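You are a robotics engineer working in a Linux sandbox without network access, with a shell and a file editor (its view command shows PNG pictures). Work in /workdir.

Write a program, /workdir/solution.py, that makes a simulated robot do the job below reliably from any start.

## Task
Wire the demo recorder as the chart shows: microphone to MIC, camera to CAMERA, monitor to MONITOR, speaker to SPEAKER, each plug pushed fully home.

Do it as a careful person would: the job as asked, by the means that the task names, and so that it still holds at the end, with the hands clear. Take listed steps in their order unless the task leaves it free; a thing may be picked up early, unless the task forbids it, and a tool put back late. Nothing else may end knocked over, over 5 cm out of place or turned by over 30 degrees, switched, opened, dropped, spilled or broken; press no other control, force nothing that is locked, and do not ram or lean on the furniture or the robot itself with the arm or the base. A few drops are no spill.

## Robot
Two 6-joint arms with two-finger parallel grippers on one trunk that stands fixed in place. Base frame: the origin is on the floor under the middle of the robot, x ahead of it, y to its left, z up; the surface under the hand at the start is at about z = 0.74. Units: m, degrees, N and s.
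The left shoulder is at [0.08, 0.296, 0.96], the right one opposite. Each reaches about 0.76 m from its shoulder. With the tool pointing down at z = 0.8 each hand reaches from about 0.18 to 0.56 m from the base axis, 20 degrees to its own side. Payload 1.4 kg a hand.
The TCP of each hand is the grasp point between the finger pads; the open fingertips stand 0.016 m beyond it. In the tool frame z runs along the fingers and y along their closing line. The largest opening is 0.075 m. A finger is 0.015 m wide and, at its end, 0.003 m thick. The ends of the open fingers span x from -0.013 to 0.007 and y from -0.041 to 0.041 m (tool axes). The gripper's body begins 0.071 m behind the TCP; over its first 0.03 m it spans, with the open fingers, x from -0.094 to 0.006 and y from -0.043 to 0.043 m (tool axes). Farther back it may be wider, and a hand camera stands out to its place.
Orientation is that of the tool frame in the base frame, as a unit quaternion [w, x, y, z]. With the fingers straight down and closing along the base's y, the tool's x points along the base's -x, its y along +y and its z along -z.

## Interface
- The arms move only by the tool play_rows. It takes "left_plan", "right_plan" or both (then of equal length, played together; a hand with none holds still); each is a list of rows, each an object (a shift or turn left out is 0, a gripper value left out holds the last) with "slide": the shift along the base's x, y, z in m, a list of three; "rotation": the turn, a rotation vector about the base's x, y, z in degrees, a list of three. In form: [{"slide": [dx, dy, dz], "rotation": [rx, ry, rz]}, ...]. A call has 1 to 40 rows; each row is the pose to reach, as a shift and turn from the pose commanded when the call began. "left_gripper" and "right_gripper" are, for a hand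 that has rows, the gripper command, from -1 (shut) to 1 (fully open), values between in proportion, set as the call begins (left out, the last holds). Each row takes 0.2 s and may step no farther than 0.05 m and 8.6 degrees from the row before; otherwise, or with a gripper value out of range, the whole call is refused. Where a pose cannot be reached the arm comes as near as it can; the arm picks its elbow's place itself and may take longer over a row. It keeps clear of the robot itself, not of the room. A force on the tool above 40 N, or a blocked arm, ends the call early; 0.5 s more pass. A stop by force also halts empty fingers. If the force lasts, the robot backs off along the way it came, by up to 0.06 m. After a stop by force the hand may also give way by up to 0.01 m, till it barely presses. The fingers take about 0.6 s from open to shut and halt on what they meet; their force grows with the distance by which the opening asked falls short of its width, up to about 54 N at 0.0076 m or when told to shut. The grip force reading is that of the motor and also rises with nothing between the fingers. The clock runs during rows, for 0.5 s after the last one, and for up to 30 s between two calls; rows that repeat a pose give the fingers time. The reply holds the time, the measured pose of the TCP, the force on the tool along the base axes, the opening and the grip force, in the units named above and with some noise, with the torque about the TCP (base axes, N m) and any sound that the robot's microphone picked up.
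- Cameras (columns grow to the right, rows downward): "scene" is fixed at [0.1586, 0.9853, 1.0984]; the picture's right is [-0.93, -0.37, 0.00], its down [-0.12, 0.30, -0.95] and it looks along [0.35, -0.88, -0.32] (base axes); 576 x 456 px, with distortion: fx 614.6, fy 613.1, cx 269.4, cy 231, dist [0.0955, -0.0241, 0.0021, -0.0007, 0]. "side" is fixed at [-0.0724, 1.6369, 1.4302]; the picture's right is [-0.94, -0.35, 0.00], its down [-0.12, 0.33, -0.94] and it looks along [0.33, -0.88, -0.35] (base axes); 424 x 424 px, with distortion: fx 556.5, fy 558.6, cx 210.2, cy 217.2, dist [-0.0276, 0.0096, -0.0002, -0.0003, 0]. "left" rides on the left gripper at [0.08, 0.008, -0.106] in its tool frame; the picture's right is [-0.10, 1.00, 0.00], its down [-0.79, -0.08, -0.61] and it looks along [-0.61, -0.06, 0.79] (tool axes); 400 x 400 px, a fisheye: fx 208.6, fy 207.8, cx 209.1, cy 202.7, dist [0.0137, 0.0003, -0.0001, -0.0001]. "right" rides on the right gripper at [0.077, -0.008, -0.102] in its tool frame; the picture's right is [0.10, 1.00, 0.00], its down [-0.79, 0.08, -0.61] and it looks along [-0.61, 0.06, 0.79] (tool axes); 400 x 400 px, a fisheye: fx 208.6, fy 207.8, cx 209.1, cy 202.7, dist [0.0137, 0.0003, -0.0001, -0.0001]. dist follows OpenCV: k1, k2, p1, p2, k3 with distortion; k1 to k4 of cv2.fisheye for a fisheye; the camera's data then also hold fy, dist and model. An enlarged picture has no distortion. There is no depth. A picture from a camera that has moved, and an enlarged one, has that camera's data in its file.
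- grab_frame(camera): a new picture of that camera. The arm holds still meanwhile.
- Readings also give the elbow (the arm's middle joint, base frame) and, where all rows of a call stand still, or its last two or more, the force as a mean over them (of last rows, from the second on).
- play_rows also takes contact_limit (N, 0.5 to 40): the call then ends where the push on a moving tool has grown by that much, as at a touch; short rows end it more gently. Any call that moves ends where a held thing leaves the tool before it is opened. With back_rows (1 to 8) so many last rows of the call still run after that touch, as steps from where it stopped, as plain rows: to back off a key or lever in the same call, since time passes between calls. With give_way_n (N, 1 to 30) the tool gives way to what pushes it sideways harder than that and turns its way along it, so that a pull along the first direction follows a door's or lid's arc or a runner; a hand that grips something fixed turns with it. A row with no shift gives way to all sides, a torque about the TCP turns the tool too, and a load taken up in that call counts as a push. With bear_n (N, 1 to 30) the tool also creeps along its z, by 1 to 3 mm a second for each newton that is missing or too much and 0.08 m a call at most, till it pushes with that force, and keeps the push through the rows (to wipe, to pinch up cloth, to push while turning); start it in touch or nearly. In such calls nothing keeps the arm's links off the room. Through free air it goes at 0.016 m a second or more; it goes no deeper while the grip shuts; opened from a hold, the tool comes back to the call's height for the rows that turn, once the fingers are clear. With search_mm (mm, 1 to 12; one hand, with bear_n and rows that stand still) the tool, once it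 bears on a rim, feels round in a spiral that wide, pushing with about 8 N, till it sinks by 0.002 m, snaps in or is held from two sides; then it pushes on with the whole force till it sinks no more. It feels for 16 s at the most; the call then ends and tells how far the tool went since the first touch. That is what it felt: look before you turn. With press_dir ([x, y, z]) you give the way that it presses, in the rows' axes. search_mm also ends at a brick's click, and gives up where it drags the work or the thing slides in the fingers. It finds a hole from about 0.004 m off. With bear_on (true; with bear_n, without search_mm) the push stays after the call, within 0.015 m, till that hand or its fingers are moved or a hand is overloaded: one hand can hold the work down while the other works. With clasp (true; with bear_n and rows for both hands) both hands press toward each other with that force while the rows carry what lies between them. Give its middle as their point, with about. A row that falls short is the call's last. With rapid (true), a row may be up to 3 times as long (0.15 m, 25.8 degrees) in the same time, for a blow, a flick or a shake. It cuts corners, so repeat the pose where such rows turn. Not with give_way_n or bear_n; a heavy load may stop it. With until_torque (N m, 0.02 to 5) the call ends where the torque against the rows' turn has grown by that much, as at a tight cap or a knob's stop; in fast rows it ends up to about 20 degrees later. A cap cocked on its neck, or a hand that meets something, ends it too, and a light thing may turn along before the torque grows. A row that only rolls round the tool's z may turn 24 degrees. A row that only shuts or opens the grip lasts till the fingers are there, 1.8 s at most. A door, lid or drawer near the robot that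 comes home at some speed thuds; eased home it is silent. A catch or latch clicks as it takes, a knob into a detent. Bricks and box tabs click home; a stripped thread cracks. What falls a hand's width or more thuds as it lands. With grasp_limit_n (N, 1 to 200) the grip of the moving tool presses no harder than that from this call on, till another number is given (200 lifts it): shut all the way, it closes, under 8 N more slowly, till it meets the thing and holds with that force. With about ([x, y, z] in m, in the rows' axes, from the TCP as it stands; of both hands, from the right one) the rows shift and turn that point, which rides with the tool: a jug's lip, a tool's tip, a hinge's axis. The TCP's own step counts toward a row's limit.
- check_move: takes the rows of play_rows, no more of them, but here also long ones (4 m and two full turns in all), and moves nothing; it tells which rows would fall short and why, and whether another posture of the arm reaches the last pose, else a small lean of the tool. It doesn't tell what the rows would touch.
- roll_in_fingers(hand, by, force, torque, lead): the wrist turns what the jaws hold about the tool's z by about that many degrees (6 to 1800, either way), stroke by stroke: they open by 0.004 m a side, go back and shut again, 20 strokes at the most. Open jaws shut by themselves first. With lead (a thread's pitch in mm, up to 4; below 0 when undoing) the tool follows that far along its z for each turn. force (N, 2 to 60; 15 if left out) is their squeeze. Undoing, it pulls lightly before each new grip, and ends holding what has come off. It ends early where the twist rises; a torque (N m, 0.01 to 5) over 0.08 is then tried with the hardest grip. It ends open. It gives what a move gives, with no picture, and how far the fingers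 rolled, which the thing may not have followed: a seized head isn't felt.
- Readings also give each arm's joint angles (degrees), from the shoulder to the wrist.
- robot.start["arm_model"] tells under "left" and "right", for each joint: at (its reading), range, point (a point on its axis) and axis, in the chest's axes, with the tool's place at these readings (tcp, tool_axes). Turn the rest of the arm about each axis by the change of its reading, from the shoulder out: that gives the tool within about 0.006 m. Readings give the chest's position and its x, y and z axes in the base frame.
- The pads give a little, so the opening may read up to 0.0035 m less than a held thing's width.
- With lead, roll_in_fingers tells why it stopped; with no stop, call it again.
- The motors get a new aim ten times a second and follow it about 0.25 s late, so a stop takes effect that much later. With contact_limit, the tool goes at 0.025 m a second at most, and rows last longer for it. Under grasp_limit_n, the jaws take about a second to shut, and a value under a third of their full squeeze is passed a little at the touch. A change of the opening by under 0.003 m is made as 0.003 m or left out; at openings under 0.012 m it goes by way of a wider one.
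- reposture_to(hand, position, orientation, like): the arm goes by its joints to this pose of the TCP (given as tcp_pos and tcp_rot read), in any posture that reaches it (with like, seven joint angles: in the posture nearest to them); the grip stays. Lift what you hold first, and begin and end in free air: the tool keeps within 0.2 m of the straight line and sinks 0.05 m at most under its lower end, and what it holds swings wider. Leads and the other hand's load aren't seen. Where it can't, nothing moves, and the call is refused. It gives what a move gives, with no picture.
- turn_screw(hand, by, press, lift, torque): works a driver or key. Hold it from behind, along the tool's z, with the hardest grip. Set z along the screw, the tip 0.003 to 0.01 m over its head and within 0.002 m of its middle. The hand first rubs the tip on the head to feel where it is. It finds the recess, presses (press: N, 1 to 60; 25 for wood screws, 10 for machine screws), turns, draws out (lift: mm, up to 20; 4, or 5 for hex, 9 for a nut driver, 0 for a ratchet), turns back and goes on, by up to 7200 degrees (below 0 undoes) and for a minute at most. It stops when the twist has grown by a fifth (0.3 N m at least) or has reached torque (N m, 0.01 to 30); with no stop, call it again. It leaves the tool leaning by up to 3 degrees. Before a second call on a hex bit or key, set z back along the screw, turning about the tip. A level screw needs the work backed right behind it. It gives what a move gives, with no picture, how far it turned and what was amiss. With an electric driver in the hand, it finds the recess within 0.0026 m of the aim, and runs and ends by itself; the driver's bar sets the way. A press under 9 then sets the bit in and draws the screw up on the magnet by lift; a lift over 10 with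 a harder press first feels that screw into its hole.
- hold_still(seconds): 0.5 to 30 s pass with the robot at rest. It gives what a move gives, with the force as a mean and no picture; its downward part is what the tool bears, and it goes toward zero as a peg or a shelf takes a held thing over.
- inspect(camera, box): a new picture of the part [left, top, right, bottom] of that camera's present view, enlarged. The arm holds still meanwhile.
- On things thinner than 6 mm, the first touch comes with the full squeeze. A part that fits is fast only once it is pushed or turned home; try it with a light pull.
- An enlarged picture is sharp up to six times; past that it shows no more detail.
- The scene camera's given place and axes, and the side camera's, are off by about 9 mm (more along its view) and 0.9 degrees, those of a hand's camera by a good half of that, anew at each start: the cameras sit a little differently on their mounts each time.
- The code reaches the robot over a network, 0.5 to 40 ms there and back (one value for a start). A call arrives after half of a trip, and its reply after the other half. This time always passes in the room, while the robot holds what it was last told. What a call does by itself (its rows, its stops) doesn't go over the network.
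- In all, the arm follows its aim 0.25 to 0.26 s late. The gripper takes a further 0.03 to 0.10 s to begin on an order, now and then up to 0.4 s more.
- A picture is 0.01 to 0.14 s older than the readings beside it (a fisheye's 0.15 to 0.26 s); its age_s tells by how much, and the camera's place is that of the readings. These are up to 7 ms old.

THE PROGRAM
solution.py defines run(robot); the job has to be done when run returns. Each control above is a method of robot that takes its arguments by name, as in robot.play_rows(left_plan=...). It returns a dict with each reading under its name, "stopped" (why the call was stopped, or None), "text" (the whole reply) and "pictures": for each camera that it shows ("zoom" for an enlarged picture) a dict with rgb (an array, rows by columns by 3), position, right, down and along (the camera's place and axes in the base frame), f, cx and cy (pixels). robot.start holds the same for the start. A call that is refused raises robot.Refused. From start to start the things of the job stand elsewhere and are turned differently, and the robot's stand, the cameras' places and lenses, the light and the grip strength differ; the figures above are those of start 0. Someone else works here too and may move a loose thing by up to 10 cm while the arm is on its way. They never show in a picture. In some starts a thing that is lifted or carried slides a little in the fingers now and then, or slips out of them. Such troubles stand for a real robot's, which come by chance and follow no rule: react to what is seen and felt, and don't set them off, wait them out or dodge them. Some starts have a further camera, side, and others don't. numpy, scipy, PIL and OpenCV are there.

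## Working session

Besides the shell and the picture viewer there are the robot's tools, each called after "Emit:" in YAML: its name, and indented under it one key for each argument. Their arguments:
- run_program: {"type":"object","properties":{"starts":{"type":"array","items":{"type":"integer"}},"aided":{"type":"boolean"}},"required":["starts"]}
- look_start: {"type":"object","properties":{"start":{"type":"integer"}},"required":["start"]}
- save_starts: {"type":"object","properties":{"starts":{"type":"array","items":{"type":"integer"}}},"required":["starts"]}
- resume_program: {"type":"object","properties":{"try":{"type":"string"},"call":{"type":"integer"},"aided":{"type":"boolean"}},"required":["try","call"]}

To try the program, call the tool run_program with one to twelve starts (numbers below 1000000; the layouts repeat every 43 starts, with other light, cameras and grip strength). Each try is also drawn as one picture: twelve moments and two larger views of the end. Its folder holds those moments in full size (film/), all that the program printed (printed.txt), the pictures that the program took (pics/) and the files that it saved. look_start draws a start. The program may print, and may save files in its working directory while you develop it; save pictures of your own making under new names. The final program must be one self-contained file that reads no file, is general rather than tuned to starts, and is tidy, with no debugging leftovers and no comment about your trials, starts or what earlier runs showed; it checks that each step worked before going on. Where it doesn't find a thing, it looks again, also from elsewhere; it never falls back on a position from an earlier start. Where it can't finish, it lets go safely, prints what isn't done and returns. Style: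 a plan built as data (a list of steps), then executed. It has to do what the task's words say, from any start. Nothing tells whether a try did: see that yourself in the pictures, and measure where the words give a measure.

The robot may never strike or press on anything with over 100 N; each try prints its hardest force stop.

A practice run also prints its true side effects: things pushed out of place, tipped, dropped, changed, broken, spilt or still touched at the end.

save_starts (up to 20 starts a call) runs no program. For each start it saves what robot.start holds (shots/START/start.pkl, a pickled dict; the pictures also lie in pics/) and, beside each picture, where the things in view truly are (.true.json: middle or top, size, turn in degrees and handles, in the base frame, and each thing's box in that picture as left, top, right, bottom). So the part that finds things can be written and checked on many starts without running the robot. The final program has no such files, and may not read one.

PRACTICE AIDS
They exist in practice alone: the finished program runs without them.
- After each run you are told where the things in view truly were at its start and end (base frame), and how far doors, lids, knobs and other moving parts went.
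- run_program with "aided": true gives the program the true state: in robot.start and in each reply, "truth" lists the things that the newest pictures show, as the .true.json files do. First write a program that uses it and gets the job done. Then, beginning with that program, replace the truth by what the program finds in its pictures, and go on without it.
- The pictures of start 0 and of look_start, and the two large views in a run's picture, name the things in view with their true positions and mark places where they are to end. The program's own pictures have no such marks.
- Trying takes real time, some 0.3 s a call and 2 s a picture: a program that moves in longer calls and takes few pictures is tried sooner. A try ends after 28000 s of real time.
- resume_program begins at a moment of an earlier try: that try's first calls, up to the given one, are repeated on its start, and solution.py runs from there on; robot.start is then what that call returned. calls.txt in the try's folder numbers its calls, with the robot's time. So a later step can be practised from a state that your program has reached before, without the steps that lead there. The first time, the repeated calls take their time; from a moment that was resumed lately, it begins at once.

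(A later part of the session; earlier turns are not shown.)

```bash
cd /workdir && ls && cat tools/build.sh && wc -l src/*.py && awk 'length>120{print FILENAME": "FNR}' src/*.py
```

```text
dev
out
pics
runs
shots
solution.py
src
src_v1
src_v10
src_v11
src_v12
src_v2
src_v3
src_v4
src_v5
src_v6
src_v7
src_v8
src_v9
start0
tools
#!/bin/bash
# build.sh [extra files]: concatenate src parts (+ extras) into solution.py and dev/lib.py
cd /workdir; cat src/[a-y]_*.py > dev/lib.py; cat dev/lib.py "$@" > solution.py; python3 -c "import ast;ast.parse(open('solution.py').read())"
  218 src/a_geometry.py
  152 src/b_panels.py
  476 src/c_arm.py
  185 src/d_plugs.py
  761 src/e_job.py
   22 src/z_run.py
 1814 total
src/c_arm.py: 369
src/e_job.py: 713
```

```bash
cd /workdir && cat src/a_geometry.py src/z_run.py && cat src/c_arm.py
```

```text
"""Wires the demo recorder: four leads, eight plugs, each pushed home by the nearer arm.

All planning is done in the row frame: its origin lies on the bench under the middle of the recorder's
panel, x points into the devices, y to the left and z up. Lengths are in metres, headings in degrees.
Each arm learns where it truly is in that frame from the lettering on the panels.
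"""
import functools
import itertools
import re
from collections import Counter, namedtuple
from contextlib import suppress

import cv2
import numpy as np
from PIL import Image, ImageDraw, ImageFont
from scipy.spatial.transform import Rotation

BENCH_HEIGHT = 0.74
SOCKET_HEIGHT = 0.04
BENCH_EDGE, BENCH_SIDE = -0.205, 0.6
# Boxes round the devices: their cases, the microphone, camera, monitor and speaker on them, and the chart behind.
FIXTURES = [((0, 0.125), (-0.298, 0.293), (0, 0.069)), ((0.068, 0.12), (0.238, 0.272), (0, 0.26)),
            ((0.052, 0.145), (0.14, 0.192), (0, 0.18)), ((0.055, 0.125), (-0.295, -0.115), (0, 0.15)),
            ((0.15, 0.35), (-0.25, 0.25), (0, 0.28))]
DEG = np.pi / 180


class Trouble(Exception):
    """A step did not work out."""


class Cramped(Trouble):
    """A cable lies where the fingers have to go."""


class Missed(Trouble):
    """The plug is still well held, but has not found its socket."""


# ---------------------------------------------------------------- geometry

def pose(position=(0, 0, 0), turn=(0, 0, 0)):
    """Rigid transform from a position and a rotation vector or matrix."""
    result = np.eye(4)
    turn = np.asarray(turn, float)
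    result[:3, :3] = turn if turn.ndim == 2 else cv2.Rodrigues(turn)[0]
    result[:3, 3] = position
    return result


def inverse(frame):
    return pose(-frame[:3, 3] @ frame[:3, :3], frame[:3, :3].T)


def apply(frame, points):
    return np.asarray(points) @ frame[:3, :3].T + frame[:3, 3]


def gap(goal, now):
    """Shift and rotation vector that lead from one pose to another, in their common axes."""
    return np.r_[goal[:3, 3] - now[:3, 3], Rotation.from_matrix(goal[:3, :3] @ now[:3, :3].T).as_rotvec()]


def level(x, y, z, heading):
    return pose((x, y, z), (0, 0, heading * DEG))


def raised(frame, height):
    return pose((0, 0, height)) @ frame


def heading_of(frame):
    return np.arctan2(frame[1, 0], frame[0, 0]) / DEG


def wrap(degrees):
    return (degrees + 180) % 360 - 180


def unit(vectors):
    return vectors / np.linalg.norm(vectors, axis=-1, keepdims=True)


def corners(xs, ys, zs):
    return np.array([(x, y, z) for x in xs for y in ys for z in zs], float)


def distance_to(boxes, points):
    """Least distance from the points to the boxes, below zero inside one."""
    boxes = np.asarray(boxes)
    outside = np.maximum(boxes[..., 0] - points[:, None], points[:, None] - boxes[..., 1])
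    return (np.linalg.norm(np.maximum(outside, 0), axis=2) + np.minimum(outside.max(2), 0)).min()


def fit(residual, prior, covariance, start=None, outlier=3.0, rounds=8):
    """Robust Gauss-Newton fit of whitened residuals under a Gaussian prior: estimate and its covariance."""
    root = np.linalg.cholesky(covariance)
    now = np.zeros(len(prior)) if start is None else np.linalg.solve(root, start - prior)
    for turn in range(rounds):
        error = residual(prior + root @ now)
        slope = np.array([residual(prior + root @ now + 1e-3 * column) - error for column in root.T]).T / 1e-3
        weight = 1 / (1 + (error / max(outlier, 2.5 * np.median(np.abs(error)))) ** 2)
        normal = slope.T @ (weight[:, None] * slope) + np.eye(len(prior))
        step = np.linalg.solve(normal, slope.T @ (weight * error) + now)
        now -= step
        if step @ normal @ step < 0.02:
            break
    return prior + root @ now, root @ np.linalg.inv(normal) @ root.T


class View:
    """A picture with its lens; `read` is the camera's pose as reported, `frame` the best known one."""

    def __init__(self, picture):
        self.rgb = np.asarray(picture["rgb"], np.float32)
        left, _, right = np.linalg.svd(np.array([picture["right"], picture["down"], picture["along"]], float).T)
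        self.read = self.frame = pose(picture["position"], left @ right)
        self.focal = np.array([picture["f"], picture.get("fy", picture["f"])])
        self.centre = np.array([picture["cx"], picture["cy"]]) - 0.5
        self.size = np.array(self.rgb.shape[1::-1])
        self.model = picture.get("model")
        self.dist = picture.get("dist")

    def local(self, points):
        return (np.asarray(points) - self.frame[:3, 3]) @ self.frame[:3, :3]

    def pixels(self, local):
        k = self.dist
        if self.model == "fisheye":
            radius = np.hypot(local[..., 0], local[..., 1]) + 1e-12
            angle = np.arctan2(radius, local[..., 2])
            bent = angle * np.polyval([k[3], k[2], k[1], k[0], 1], np.minimum(angle, 1.6) ** 2)
            flat = local[..., :2] * (bent / radius)[..., None]
        else:
            flat = local[..., :2] / np.maximum(local[..., 2:], 1e-4)
            if self.model:
                flat = flat * np.polyval([k[4], k[1], k[0], 1], np.minimum((flat ** 2).sum(-1), 1))[..., None]
        return flat * self.focal + self.centre

    def project(self, points):
        return self.pixels(self.local(points))

    def sees(self, points, margin=3):
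        pixels = self.project(points)
        inside = ((pixels > margin) & (pixels < self.size - 1 - margin)).all(-1)
        if self.model == "fisheye":
            inside &= np.linalg.norm(pixels - self.size / 2, axis=-1) < 0.52 * self.size[0]
        return inside

    def sample(self, points, image=None):
        pixels = np.float32(self.project(points))
        return cv2.remap(self.rgb if image is None else image, pixels[..., 0], pixels[..., 1], cv2.INTER_LINEAR)

    def cover(self, solids):
        """Mask of the pixels that these convex solids (arrays of corner points) cover."""
        mask = np.zeros(self.rgb.shape[:2], np.uint8)
        for solid in solids:
            local = self.local(solid)
            if self.model != "fisheye":
                local = local[local[:, 2] > 0.005]
            if len(local) > 2:
                outline = cv2.convexHull(np.int32(np.clip(self.pixels(local), -3000, 3000) * 8))
                cv2.fillConvexPoly(mask, outline, 1, shift=3)
        return mask > 0


class Chain:
    """Kinematics of one arm as its motors see it; joint angles in radians."""

    def __init__(self, model, chest):
        self.used = [k for k, axis in enumerate(model["axis"]) if np.any(axis)]
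        self.rest = np.array(model["at"])[self.used] * DEG
        self.limits = np.array(model["range"])[self.used] * DEG
        self.points = apply(chest, model["point"])[self.used]
        self.axes = unit(np.array(model["axis"])[self.used]) @ chest[:3, :3].T
        left, _, right = np.linalg.svd(np.array(model["tool_axes"]).T)
        self.tool = chest @ pose(model["tcp"], left @ right)

    def forward(self, joints):
        """Pose of the tool, and a point on each joint's axis with its direction."""
        frame, points, axes = np.eye(4), [], []
        for point, axis, angle in zip(self.points, self.axes, joints - self.rest):
            points.append(frame[:3, :3] @ point + frame[:3, 3])
            axes.append(frame[:3, :3] @ axis)
            turn = cv2.Rodrigues(axis * angle)[0]
            frame = frame @ pose(point - turn @ point, turn)
        return frame @ self.tool, np.array(points), np.array(axes)

    def facing(self, point):
        """A plain posture that is turned toward a point."""
        (x, y), (x0, y0) = point[:2] - self.points[0, :2], self.tool[:2, 3] - self.points[0, :2]
        turn = np.arctan2(x0 * y - y0 * x, x0 * x + y0 * y)
        return np.r_[self.rest[0] + turn * self.axes[0, 2], self.rest[1:5], 0]

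    def solve(self, goal, joints):
        """Joint angles nearest to the goal, and by how much (m) they miss it."""
        for _ in range(40):
            tool, points, axes = self.forward(joints)
            error = gap(goal, tool) * [1, 1, 1, 0.2, 0.2, 0.2]
            if np.linalg.norm(error) < 2e-5:
                break
            slope = np.vstack([np.cross(axes, tool[:3, 3] - points).T, 0.2 * axes.T])
            step = np.linalg.solve(slope.T @ slope + (2e-5 + error @ error) * np.eye(6), slope.T @ error)
            moved = np.clip(joints + step / max(1, np.abs(step).max() / 0.4), *self.limits.T)
            if np.abs(moved - joints).max() < 2e-5:
                break
            joints = moved
        return joints, np.linalg.norm(error)

    def load(self, joints):
        """Rough torque of gravity on each joint."""
        tool, points, axes = self.forward(joints)
        masses = ((1, points[1:3].mean(0), 1.2), (2, points[2:4].mean(0), 1.0), (3, points[4], 0.4),
                  (4, points[5], 0.35), (5, apply(tool, (-0.035, 0, -0.1)), 0.7))
        torque = np.zeros(6)
        for last, place, mass in masses:
            torque[:last + 1] += 9.81 * mass * np.cross(place - points, axes)[:last + 1, 2]
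        return torque


def run(robot):
    job = Wiring(robot)
    try:
        plan = job.choose_plan()
    except Trouble as trouble:
        print(f"Not done: no plug is in, because {trouble}")
        return
    left, troubles = list(plan), {}
    for step in plan + plan:
        if step in left:
            try:
                job.carry_out(step)
                left.remove(step)
            except Trouble as trouble:
                troubles[step] = trouble
    for name in job.ready:
        job.park(job.arms[name])
    for step in left:
        if isinstance(step, Connect):
            print(f"Not done: {step.lead.colour} plug in {step.socket}: {troubles[step]}")


# ---------------------------------------------------------------- an arm, its camera and its calibration

FULL_OPENING = 0.075
TILT = 32
# The grip frame sits where the fingertips hold a plug, x along the plug; the tool leans forward over it.
TOOL_IN_GRIP = pose(turn=(0, -TILT * DEG, 0)) @ pose(turn=np.diag([-1.0, 1, -1])) @ pose((0, 0, -0.012))
GRIP_IN_TOOL = inverse(TOOL_IN_GRIP)
FRICTION = np.array([0.37, 0.38, 0.36, 0.63, 0.63, 0.6]) * DEG
FRICTION_PER_LOAD = 0.1 * DEG
STIFFNESS = np.array([80, 80, 80, 10, 10, 10])
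# The four middle joints while the hand is 0.36 m over the bench and looks ahead.
HIGH_POSTURE = np.array([-14, 86, 81, 90]) * DEG
STAND_TOP = ((-0.3, 0.16), (-0.43, 0.43), (0, 0.857))
FINGERTIP, WRIST = np.array([0.005, 0.0015, 0.016]), np.array([-0.044, 0, -0.17])
# With less leeway than this the robot is asked whether it can take a posture.
SAFE_LEEWAY = 0.03
# Changes to a pose that can't be taken, least first: ahead, up, share of the turn to the arm's own heading, pitch.
CHANGES = sorted(itertools.product((0, 0.015, 0.03, 0.045, -0.03, -0.06), (0, 0.025, 0.05), (0, 0.2, 0.5, 1),
                                   (0, -8, -16, -28, 12, 24, 40, 56)),
                 key=lambda change: np.abs(change) @ (35, 45, 3, 0.06))

# Calibration: stand (shift, turn), joint offsets, joint sag, camera mount (shift, turn), play (shift, turn).
STAND, OFFSETS, SAG, MOUNT, PLAY = (slice(k, k + 6) for k in range(0, 30, 6))
CALIBRATION_MEAN = np.r_[np.zeros(12), np.array([0, 0.04, 0.04, 0.6, 0.3, 0]) * DEG, np.zeros(12)]
CALIBRATION_SPREAD = np.r_[0.03, 0.03, 0.008, np.array([1.0, 1.2, 4]) * DEG,
                           np.array([0.1, 1.5, 1.5, 2.5, 2.5, 2.5]) * DEG,
                           np.array([0.01, 0.08, 0.08, 0.4, 0.7, 0.01]) * DEG,
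                           0.005, 0.005, 0.01, np.full(3, 0.55 * DEG),
                           np.full(3, 0.0008), np.full(3, 0.25 * DEG)]
BENT_SPREAD = np.r_[np.full(3, 0.005), np.full(3, 1.5 * DEG)]


def grip_pose(x, y, z, heading, pitch=0, roll=0):
    """A pose of the grip frame; a positive pitch lifts its nose."""
    return pose((x, y, z), Rotation.from_euler("ZYX", (heading, -pitch, roll), degrees=True).as_matrix())


def as_plan(rows):
    return [{"slide": row[:3].tolist(), "rotation": (row[3:] / DEG).tolist()} for row in rows]


def hand_solids(opening, margin):
    """Convex solids, in the tool frame, that enclose the fingers and the gripper's body."""
    inner = opening / 2 - margin
    sections = ((0.016 + margin, -0.0055, 0.0065, 0.003), (-0.023, -0.043, 0.007, 0.016),
                (-0.037, -0.062, 0.007, 0.022), (-0.048, -0.095, 0.007, 0.026), (-0.07, -0.095, 0.007, 0.03))
    rings = [corners((front - margin, back + margin), (inner, inner + thickness + 2 * margin), (z,))
             for z, front, back, thickness in sections]
    fingers = [np.vstack(pair) * (1, side, 1) for side in (1, -1) for pair in zip(rings, rings[1:])]
    slices = np.linspace(-0.06, 0.06, 5)
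    return fingers + [corners((-0.094, 0.012 + margin), ys, (-0.2, -0.062 + margin)) for ys in zip(slices, slices[1:])]


@functools.lru_cache(None)
def hand_points(opening):
    """Points all over the hand, its wrist and its camera, in the tool frame."""
    solids = hand_solids(opening, 0.0)[:8] + [corners((-0.094, 0.006), (-0.045, 0.045), (-0.1, -0.062)),
                                              corners((-0.08, -0.008), (-0.036, 0.036), (-0.24, -0.1)),
                                              corners((0.065, 0.1), (-0.025, 0.025), (-0.125, -0.09))]
    shares = np.linspace(0, 1, 5)[:, None, None, None]
    points = [(solid[:, None] * shares + solid * (1 - shares)).reshape(-1, 3) for solid in solids]
    points = np.vstack(points)
    return points[np.unique(np.round(points / 0.008), axis=0, return_index=True)[1]]


def find_fingertip(view, tool, opening, side):
    """Pixel of one fingertip in an enlarged picture that shows it against the bench, or None."""
    tip = apply(tool, (FINGERTIP + (0, opening / 2, 0)) * (1, side, 1))
    outward = unit(view.project(tip + 0.01 * tool[:3, 2]) - view.project(tip))
    image = cv2.GaussianBlur(view.rgb, (0, 0), 1.2)
    reach = np.dstack(np.meshgrid(*map(np.arange, view.size))) @ outward
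    bench = np.median(image[reach > np.percentile(reach, 70), 0])
    dark = cv2.morphologyEx(np.uint8(image[..., 0] < 0.62 * bench), cv2.MORPH_OPEN, np.ones((3, 3)))
    count, labels = cv2.connectedComponents(dark)
    sizes = np.bincount(labels[reach < np.percentile(reach, 25)], minlength=count)[1:]
    if not sizes.size or not 0.03 < (labels == 1 + sizes.argmax()).mean() < 0.6:
        return None
    finger = labels == 1 + sizes.argmax()
    millimetre = view.focal[0] * 0.001 / view.local(tip)[2]
    end = reach[finger].max()
    nose = np.argwhere(finger & (reach > end - 1.5 * millimetre))[:, ::-1]
    if nose.min() < 3 or nose.max() > view.size[0] - 4 or np.ptp(nose[:, 0]) > 7 * millimetre:
        return None
    middle = nose.mean(0)
    return middle + outward * (end - middle @ outward)


class Arm:
    """One arm: where it truly is in the row frame, how to get it somewhere, and what its camera sees."""

    def __init__(self, robot, readings, name, obstacles):
        self.robot, self.readings, self.name, self.obstacles = robot, readings, name, obstacles
< truncated lines 335-445 >
...e(self.mount(self.state)), self.opening, side)
            if pixel is None:
                return False
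            found.append(Sighting(tip, unit(np.r_[(pixel - view.centre) / view.focal, 1]), 0.002))
        state, covariance = fit(lambda trial: sighting_errors(self.mount(trial), found).ravel(),
                                self.state, self.covariance, outlier=100)
        change = (state - self.state)[MOUNT]
        if change @ np.linalg.solve(self.covariance[MOUNT, MOUNT], change) > 30:
            return False
        self.state, self.covariance = state, covariance
        return True

    # -- pictures

    def placed(self, picture):
        view = View(picture)
        view.frame = self.camera_model(view)(self.state)
        return view

    def look(self):
        return self.placed(self.robot.grab_frame(camera=self.name)["pictures"][self.name])

    def zoom(self, point, radius):
        """An enlarged picture of a ball about a point."""
        lens = View(self.readings["pictures"][self.name])
        lens.frame = self.grip @ TOOL_IN_GRIP @ self.mount(self.state)
        half = np.clip(lens.focal[0] * radius / np.linalg.norm(lens.local(point)), 24, 120)
        x, y = np.clip(lens.project(point), half + 1, lens.size - half - 1)
        box = [int(round(edge)) for edge in (x - half, y - half, x + half, y + half)]
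        return self.placed(self.robot.inspect(camera=self.name, box=box)["pictures"]["zoom"])

    def hidden(self, view, margin):
        """Mask of the pixels that the hand itself covers in its own picture."""
        tool = view.frame @ inverse(self.mount(self.state))
        return view.cover(apply(tool, solid) for solid in hand_solids(self.opening, margin))

    # -- motion

    def joints_for(self, grip, joints):
        """Joint readings, near to these, at which the grip truly has this pose, and by how much (m) they miss it."""
        for _ in range(2):
            error = inverse(self.model(joints)(self.state) @ inverse(self.chain.forward(joints)[0]))
            joints, miss = self.chain.solve(error @ grip @ TOOL_IN_GRIP, joints)
        return joints, miss

    def play(self, rows, **options):
        """Plays rows from the present aim; after a stop that aim is where the arm stands."""
        before = self.tool_read
        reply = self.robot.play_rows(**{f"{self.name}_plan": as_plan(rows)}, **options)
        self.readings.update({key: value for key, value in reply.items() if key != "pictures"})
        self.forget_play(before)
        self.heard_snap |= "snap" in reply["text"]
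        if reply["stopped"]:
            self.aim, self.lead, self.sag, self.adrift = self.joints, np.zeros(6), np.zeros(6), False
        return reply

    def sagged(self, joints):
        return np.clip(joints + self.sag, *(self.chain.limits + (1.2 * DEG, -1.2 * DEG)).T)

    def follow(self, targets):
        """Sends the motors through these aims (joint angles), with what the arm sags added."""
        def shift(aim, before):
            return gap(self.chain.forward(aim)[0], self.chain.forward(before)[0])

        aims = [self.aim]
        for target in map(self.sagged, targets):
            parts = np.linalg.norm(shift(target, aims[-1]).reshape(2, 3), axis=1) / (0.042, 7.8 * DEG)
            aims += list(np.linspace(aims[-1], target, int(parts.max()) + 2)[1:])
        aims += aims[-1:] * 2
        while len(aims) > 1:
            rows = (shift(aim, aims[0]) for aim in aims[1:41])
            rows = list(itertools.takewhile(lambda row: np.linalg.norm(row[3:]) < 150 * DEG, rows))
            self.aim = aims[len(rows)]
            reply = self.play(rows)
            if reply["stopped"]:
                raise Trouble(f"the {self.name} arm was stopped: {reply['stopped']}")
            short = re.search(r"out of reach.*?row (\d+).*?short by ([\d.]+) m", reply["text"])
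            if short:
                before, aim = aims[int(short[1]) - 1:][:2]
                length = np.linalg.norm(shift(aim, before)[:3]) + 0.0005
                self.aim, self.adrift = aim + (before - aim) * min(1, float(short[2]) / length), True
                raise Trouble(f"the {self.name} arm fell short")
            aims = aims[len(rows):]

    def led(self, path):
        """Aims for a list of joint readings: each joint is led by its friction in the way that it moves."""
        anchor, aims = self.joints, []
        friction = FRICTION + FRICTION_PER_LOAD * np.abs(self.chain.load(path[-1]))
        for joints in path:
            moving = np.abs(joints - anchor) > 0.08 * DEG
            self.lead = np.where(moving, np.sign(joints - anchor) * friction, self.lead)
            anchor = np.where(moving, joints, anchor)
            aims.append(anchor + self.lead)
        return aims

    def drive(self, path, touching=False):
        """Follows a list of joint readings; where it ends in free air, it notes how much the arm sags there.

        A row that fell short leaves the aim `adrift`: it is then only roughly known, and is taken from the joints.
        """
        self.follow(self.led(path))
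        if touching:
            return
        lag = path[-1] - self.joints
        if self.adrift:
            self.aim, self.adrift = self.aim - lag, False
        elif np.abs(lag).max() < 7 * DEG:
            self.sag = self.sag + 0.85 * lag / max(1, np.abs(lag).max() / (3 * DEG))
        else:
            self.relax()
            raise Trouble(f"the {self.name} arm was held up")

    def confirms(self, path):
        """Whether the robot, asked without moving, would get through this list of joint readings."""
        now, (aims, self.lead) = self.chain.forward(self.aim)[0], (self.led(path), self.lead)
        rows = [gap(self.chain.forward(self.sagged(aim))[0], now) for aim in aims[::-1 - len(aims) // 40][::-1]]
        for before, row in zip(rows, rows[1:]):
            if row[3:] @ before[3:] < -4:
                row[3:] -= 360 * DEG * unit(row[3:])
        try:
            return "short" not in self.robot.check_move(**{f"{self.name}_plan": as_plan(rows)})["text"]
        except self.robot.Refused:
            return False

    def strain(self, point, force):
        """How far the aim has to lie beyond the joints for this force (row frame) at a point of the hand."""
        _, points, axes = self.chain.forward(self.joints)
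        to_read = self.tool_read @ GRIP_IN_TOOL @ inverse(self.grip)
        return np.cross(axes, apply(to_read, point) - points) @ to_read[:3, :3] @ force / STIFFNESS

    def relax(self):
        self.follow([self.joints])
        self.lead = np.zeros(6)

    def azimuth(self, point):
        """The heading from the shoulder to a point."""
        aside = np.asarray(point)[:2] - apply(inverse(self.row), self.chain.points[0])[:2]
        return np.arctan2(aside[1], aside[0]) / DEG

    def numbers(self, grip):
        """The arguments of grip_pose for a pose, with the heading that lies within the wrist's half turn."""
        heading, dip, roll = Rotation.from_matrix(grip[:3, :3]).as_euler("ZYX", degrees=True)
        ahead = self.azimuth(grip[:3, 3])
        return np.r_[grip[:3, 3], ahead + wrap(heading - ahead), -dip, roll]

    def clearance(self, grip, opening):
        """Distance from the hand, and from the motor that stands out of the wrist, to the devices and their plugs."""
        tool = grip @ TOOL_IN_GRIP
        wrist = apply(tool, WRIST)
        motor = wrist + 0.065 * unit(np.cross(tool[:3, 2], level(0, 0, 0, self.azimuth(wrist))[:3, 1]))
        return min(distance_to(self.obstacles, apply(tool, hand_points(round(opening, 3)))),
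                   distance_to(self.obstacles, motor[None]) - 0.034)

    def leeway(self, joints, opening):
        """How far (m) a posture keeps from the robot's own body, as read and in truth, and from the joints' ends.

        A plug has to pass beside the stand at any height, since its lead hangs down from it.
        """
        tool, true = (self.chain.forward(joints + offsets)[0] for offsets in (0, self.state[OFFSETS]))
        hand, camera = hand_points(round(opening, 3)), apply(self.camera, [(0, 0, -0.02)])
        *aside, up = apply(tool, camera[0]) - self.chain.points[0]
        return min(*(distance_to([STAND_TOP], apply(frame, points)) - radius + slack
                     for points, radius in ((hand[hand[:, 0] < 0.05], 0), (camera, 0.016))
                     for frame, slack in ((tool, 0), (true, 0.005))),
                   1 if self.carried is None else distance_to([STAND_TOP], apply(true, self.carried) * (1, 1, 0)) - 0.01,
                   np.hypot(*aside) - np.interp(up, (-0.03, 0.01), (0.065, 0.08)),
                   np.linalg.norm((tool[:3, 3] - self.chain.points[0])[:2]) - 0.115,
                   0.3 * (np.minimum(joints - self.chain.limits[:, 0], self.chain.limits[:, 1] - joints).min() - DEG),
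                   0.1 * (joints[2] - 20 * DEG))

    def posture(self, grip):
        """Joint readings for a pose, or None."""
        joints, miss = self.joints_for(grip, self.chain.facing(apply(self.row, grip[:3, 3])))
        return joints if miss < 0.0005 else None

    def room(self, grip, opening):
        """The leeway of the posture for a pose; far below zero if there is none."""
        joints = self.posture(grip)
        return -1 if joints is None else self.leeway(joints, opening)

    def suits(self, grip, opening, clear=0.008, spare=0.005):
        """Whether the arm can take a pose, so clear of the devices and with so much leeway."""
        room = self.room(grip, opening) if self.clearance(grip, opening) > clear else -1
        if not spare < room < SAFE_LEEWAY:
            return room > spare
        joints, inward = self.posture(grip), -level(0, 0, 0, self.azimuth(grip[:3, 3]))[:3, 0]
        closer = self.joints_for(pose(spare * (inward - (0, 0, 1))) @ grip, joints)[0]
        unfolded = [np.r_[each[0], 10 * DEG, 90 * DEG, each[3:]] for each in (self.joints, joints)]
        return self.confirms([*np.linspace(*unfolded, 6), (unfolded[1] + joints) / 2, joints, closer])

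    def nearest(self, x, y, z, heading, pitch, opening=FULL_OPENING, clear=0.008):
        """The pose that suits the arm with the least change from the one wished for."""
        turn = wrap(self.azimuth((x, y)) - heading)
        for ahead, up, share, lean in CHANGES:
            grip = grip_pose(x + ahead, y, z + up, heading + share * turn, pitch + lean)
            if self.suits(grip, opening, clear):
                return grip
        raise Trouble(f"the {self.name} arm can't get there")

    def route(self, goals, stride=0.024, margin=0.012, spare=-0.004):
        """Joint readings along straight lines through these poses, eased at the end; None if the way is not free."""
        stops, path, opening, leeways = [self.numbers(self.grip)], [self.joints], self.opening, []
        margin = min(margin, *(self.clearance(grip, opening) - 0.002 for grip in (self.grip, goals[-1])))
        spare = min(spare, self.leeway(path[0], opening) - 0.002, max(self.room(goals[-1], opening) - 0.002, -0.004))
        for goal in map(self.numbers, goals):
            length = max(np.linalg.norm((goal - stops[-1])[:3]), 0.27 * DEG * np.linalg.norm((goal - stops[-1])[3:]))
            stops += list(np.linspace(stops[-1], goal, int(length / stride) + 2)[1:])
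        if length > 0.008:
            stops[-1:] = [stops[-2] + share * (stops[-1] - stops[-2]) for share in (0.6, 0.9, 1)]
        for grip in (grip_pose(*stop) for stop in stops[1:]):
            joints, miss = self.joints_for(grip, path[-1])
            leeways.append(self.leeway(joints, opening))
            if miss > 0.0005 or self.clearance(grip, opening) < margin or leeways[-1] < spare:
                return None
            path.append(joints)
        return path[1:] if min(leeways) > SAFE_LEEWAY or self.confirms(path[1:]) else None

    def go(self, *goals, stride=0.024, touching=False):
        path = self.route(goals, stride)
        if path is None:
            raise Trouble("the way is not free")
        self.drive(path, touching)

    def rise(self, height):
        """Lifts the hand straight up by so much, or as far as it can."""
        path = next(filter(None, (self.route([raised(self.grip, share * height)]) for share in (1, 0.6, 0.35))), None)
        if path:
            self.drive(path)

    def ways(self, goal):
        """Lists of poses that lead to a pose by way of the free air over the bench, the plainest first.

        A plug is carried low, lest its cable hang over the robot's stand, and goes nose first through a narrow place.
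        """
        start, end = self.numbers(self.grip), self.numbers(goal)
        middle, side = (start + end) / 2, np.sign(end[1] - start[1])
        heights = (0.075, 0.11, 0.16, 0.21) if self.carried is None else (0.075,)
        detours = [[]] + [[np.r_[x, stop[1:4], pitch, 0] for stop in stops] for x, pitch, stops in (
            (-0.13, -20, [middle]), (-0.08, -10, [middle]), (-0.13, -20, [start, end]), (-0.06, -30, [middle]))]
        detours += [[np.r_[x, y + side * beyond, 0, side * turn, -24, -side * roll]
                     for y, beyond in ((start[1], 0.05), (end[1], 0.02))]
                    for x, turn, roll in ((-0.035, 82, 7), (-0.04, 82, 4), (-0.047, 82, 0), (-0.04, -75, -4))]
        for height, vias in itertools.product(heights, detours):
            stops = [np.r_[stop[:2], max(stop[2], height), stop[3:]] for stop in (start, *vias, end)]
            yield [grip_pose(*stop) for stop in stops[int(start[2] >= height):]] + [goal] * int(end[2] < height)
        count = 3 + int(np.linalg.norm((end - start)[:3]) / 0.04 + abs(end - start)[3] / 40)
        for height in heights:
            with suppress(Trouble):
                yield [self.nearest(x, y, max(z, height), heading, pitch, self.opening, 0.014)
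                       for x, y, z, heading, pitch, _ in np.linspace(start, end, count)] + [goal]

    def travel(self, goal, opening=None):
        """Goes to a pose by a free way, with the fingers no wider apart than they are to be there."""
        self.narrow(opening or FULL_OPENING)
        ways = itertools.tee(self.ways(goal), 3)
        paths = (self.route(goals, spare=spare) for spare, each in zip((0.014, 0.005, -0.003), ways) for goals in each)
        path = next(filter(None, paths), None)
        if path is None:
            raise Trouble("no way leads there")
        self.drive(path)
        if opening and opening > self.opening + 0.003:
            self.set_opening(opening)

    def narrow(self, opening):
        if self.opening > opening + 0.003:
            self.set_opening(opening)

    def set_opening(self, opening):
        self.carried, order = None, {f"{self.name}_gripper": float(np.clip(2 * opening / FULL_OPENING - 1, -1, 1))}
        for _ in range(2):
            if not self.play([np.zeros(6)] * 4, **order)["stopped"]:
                break
```

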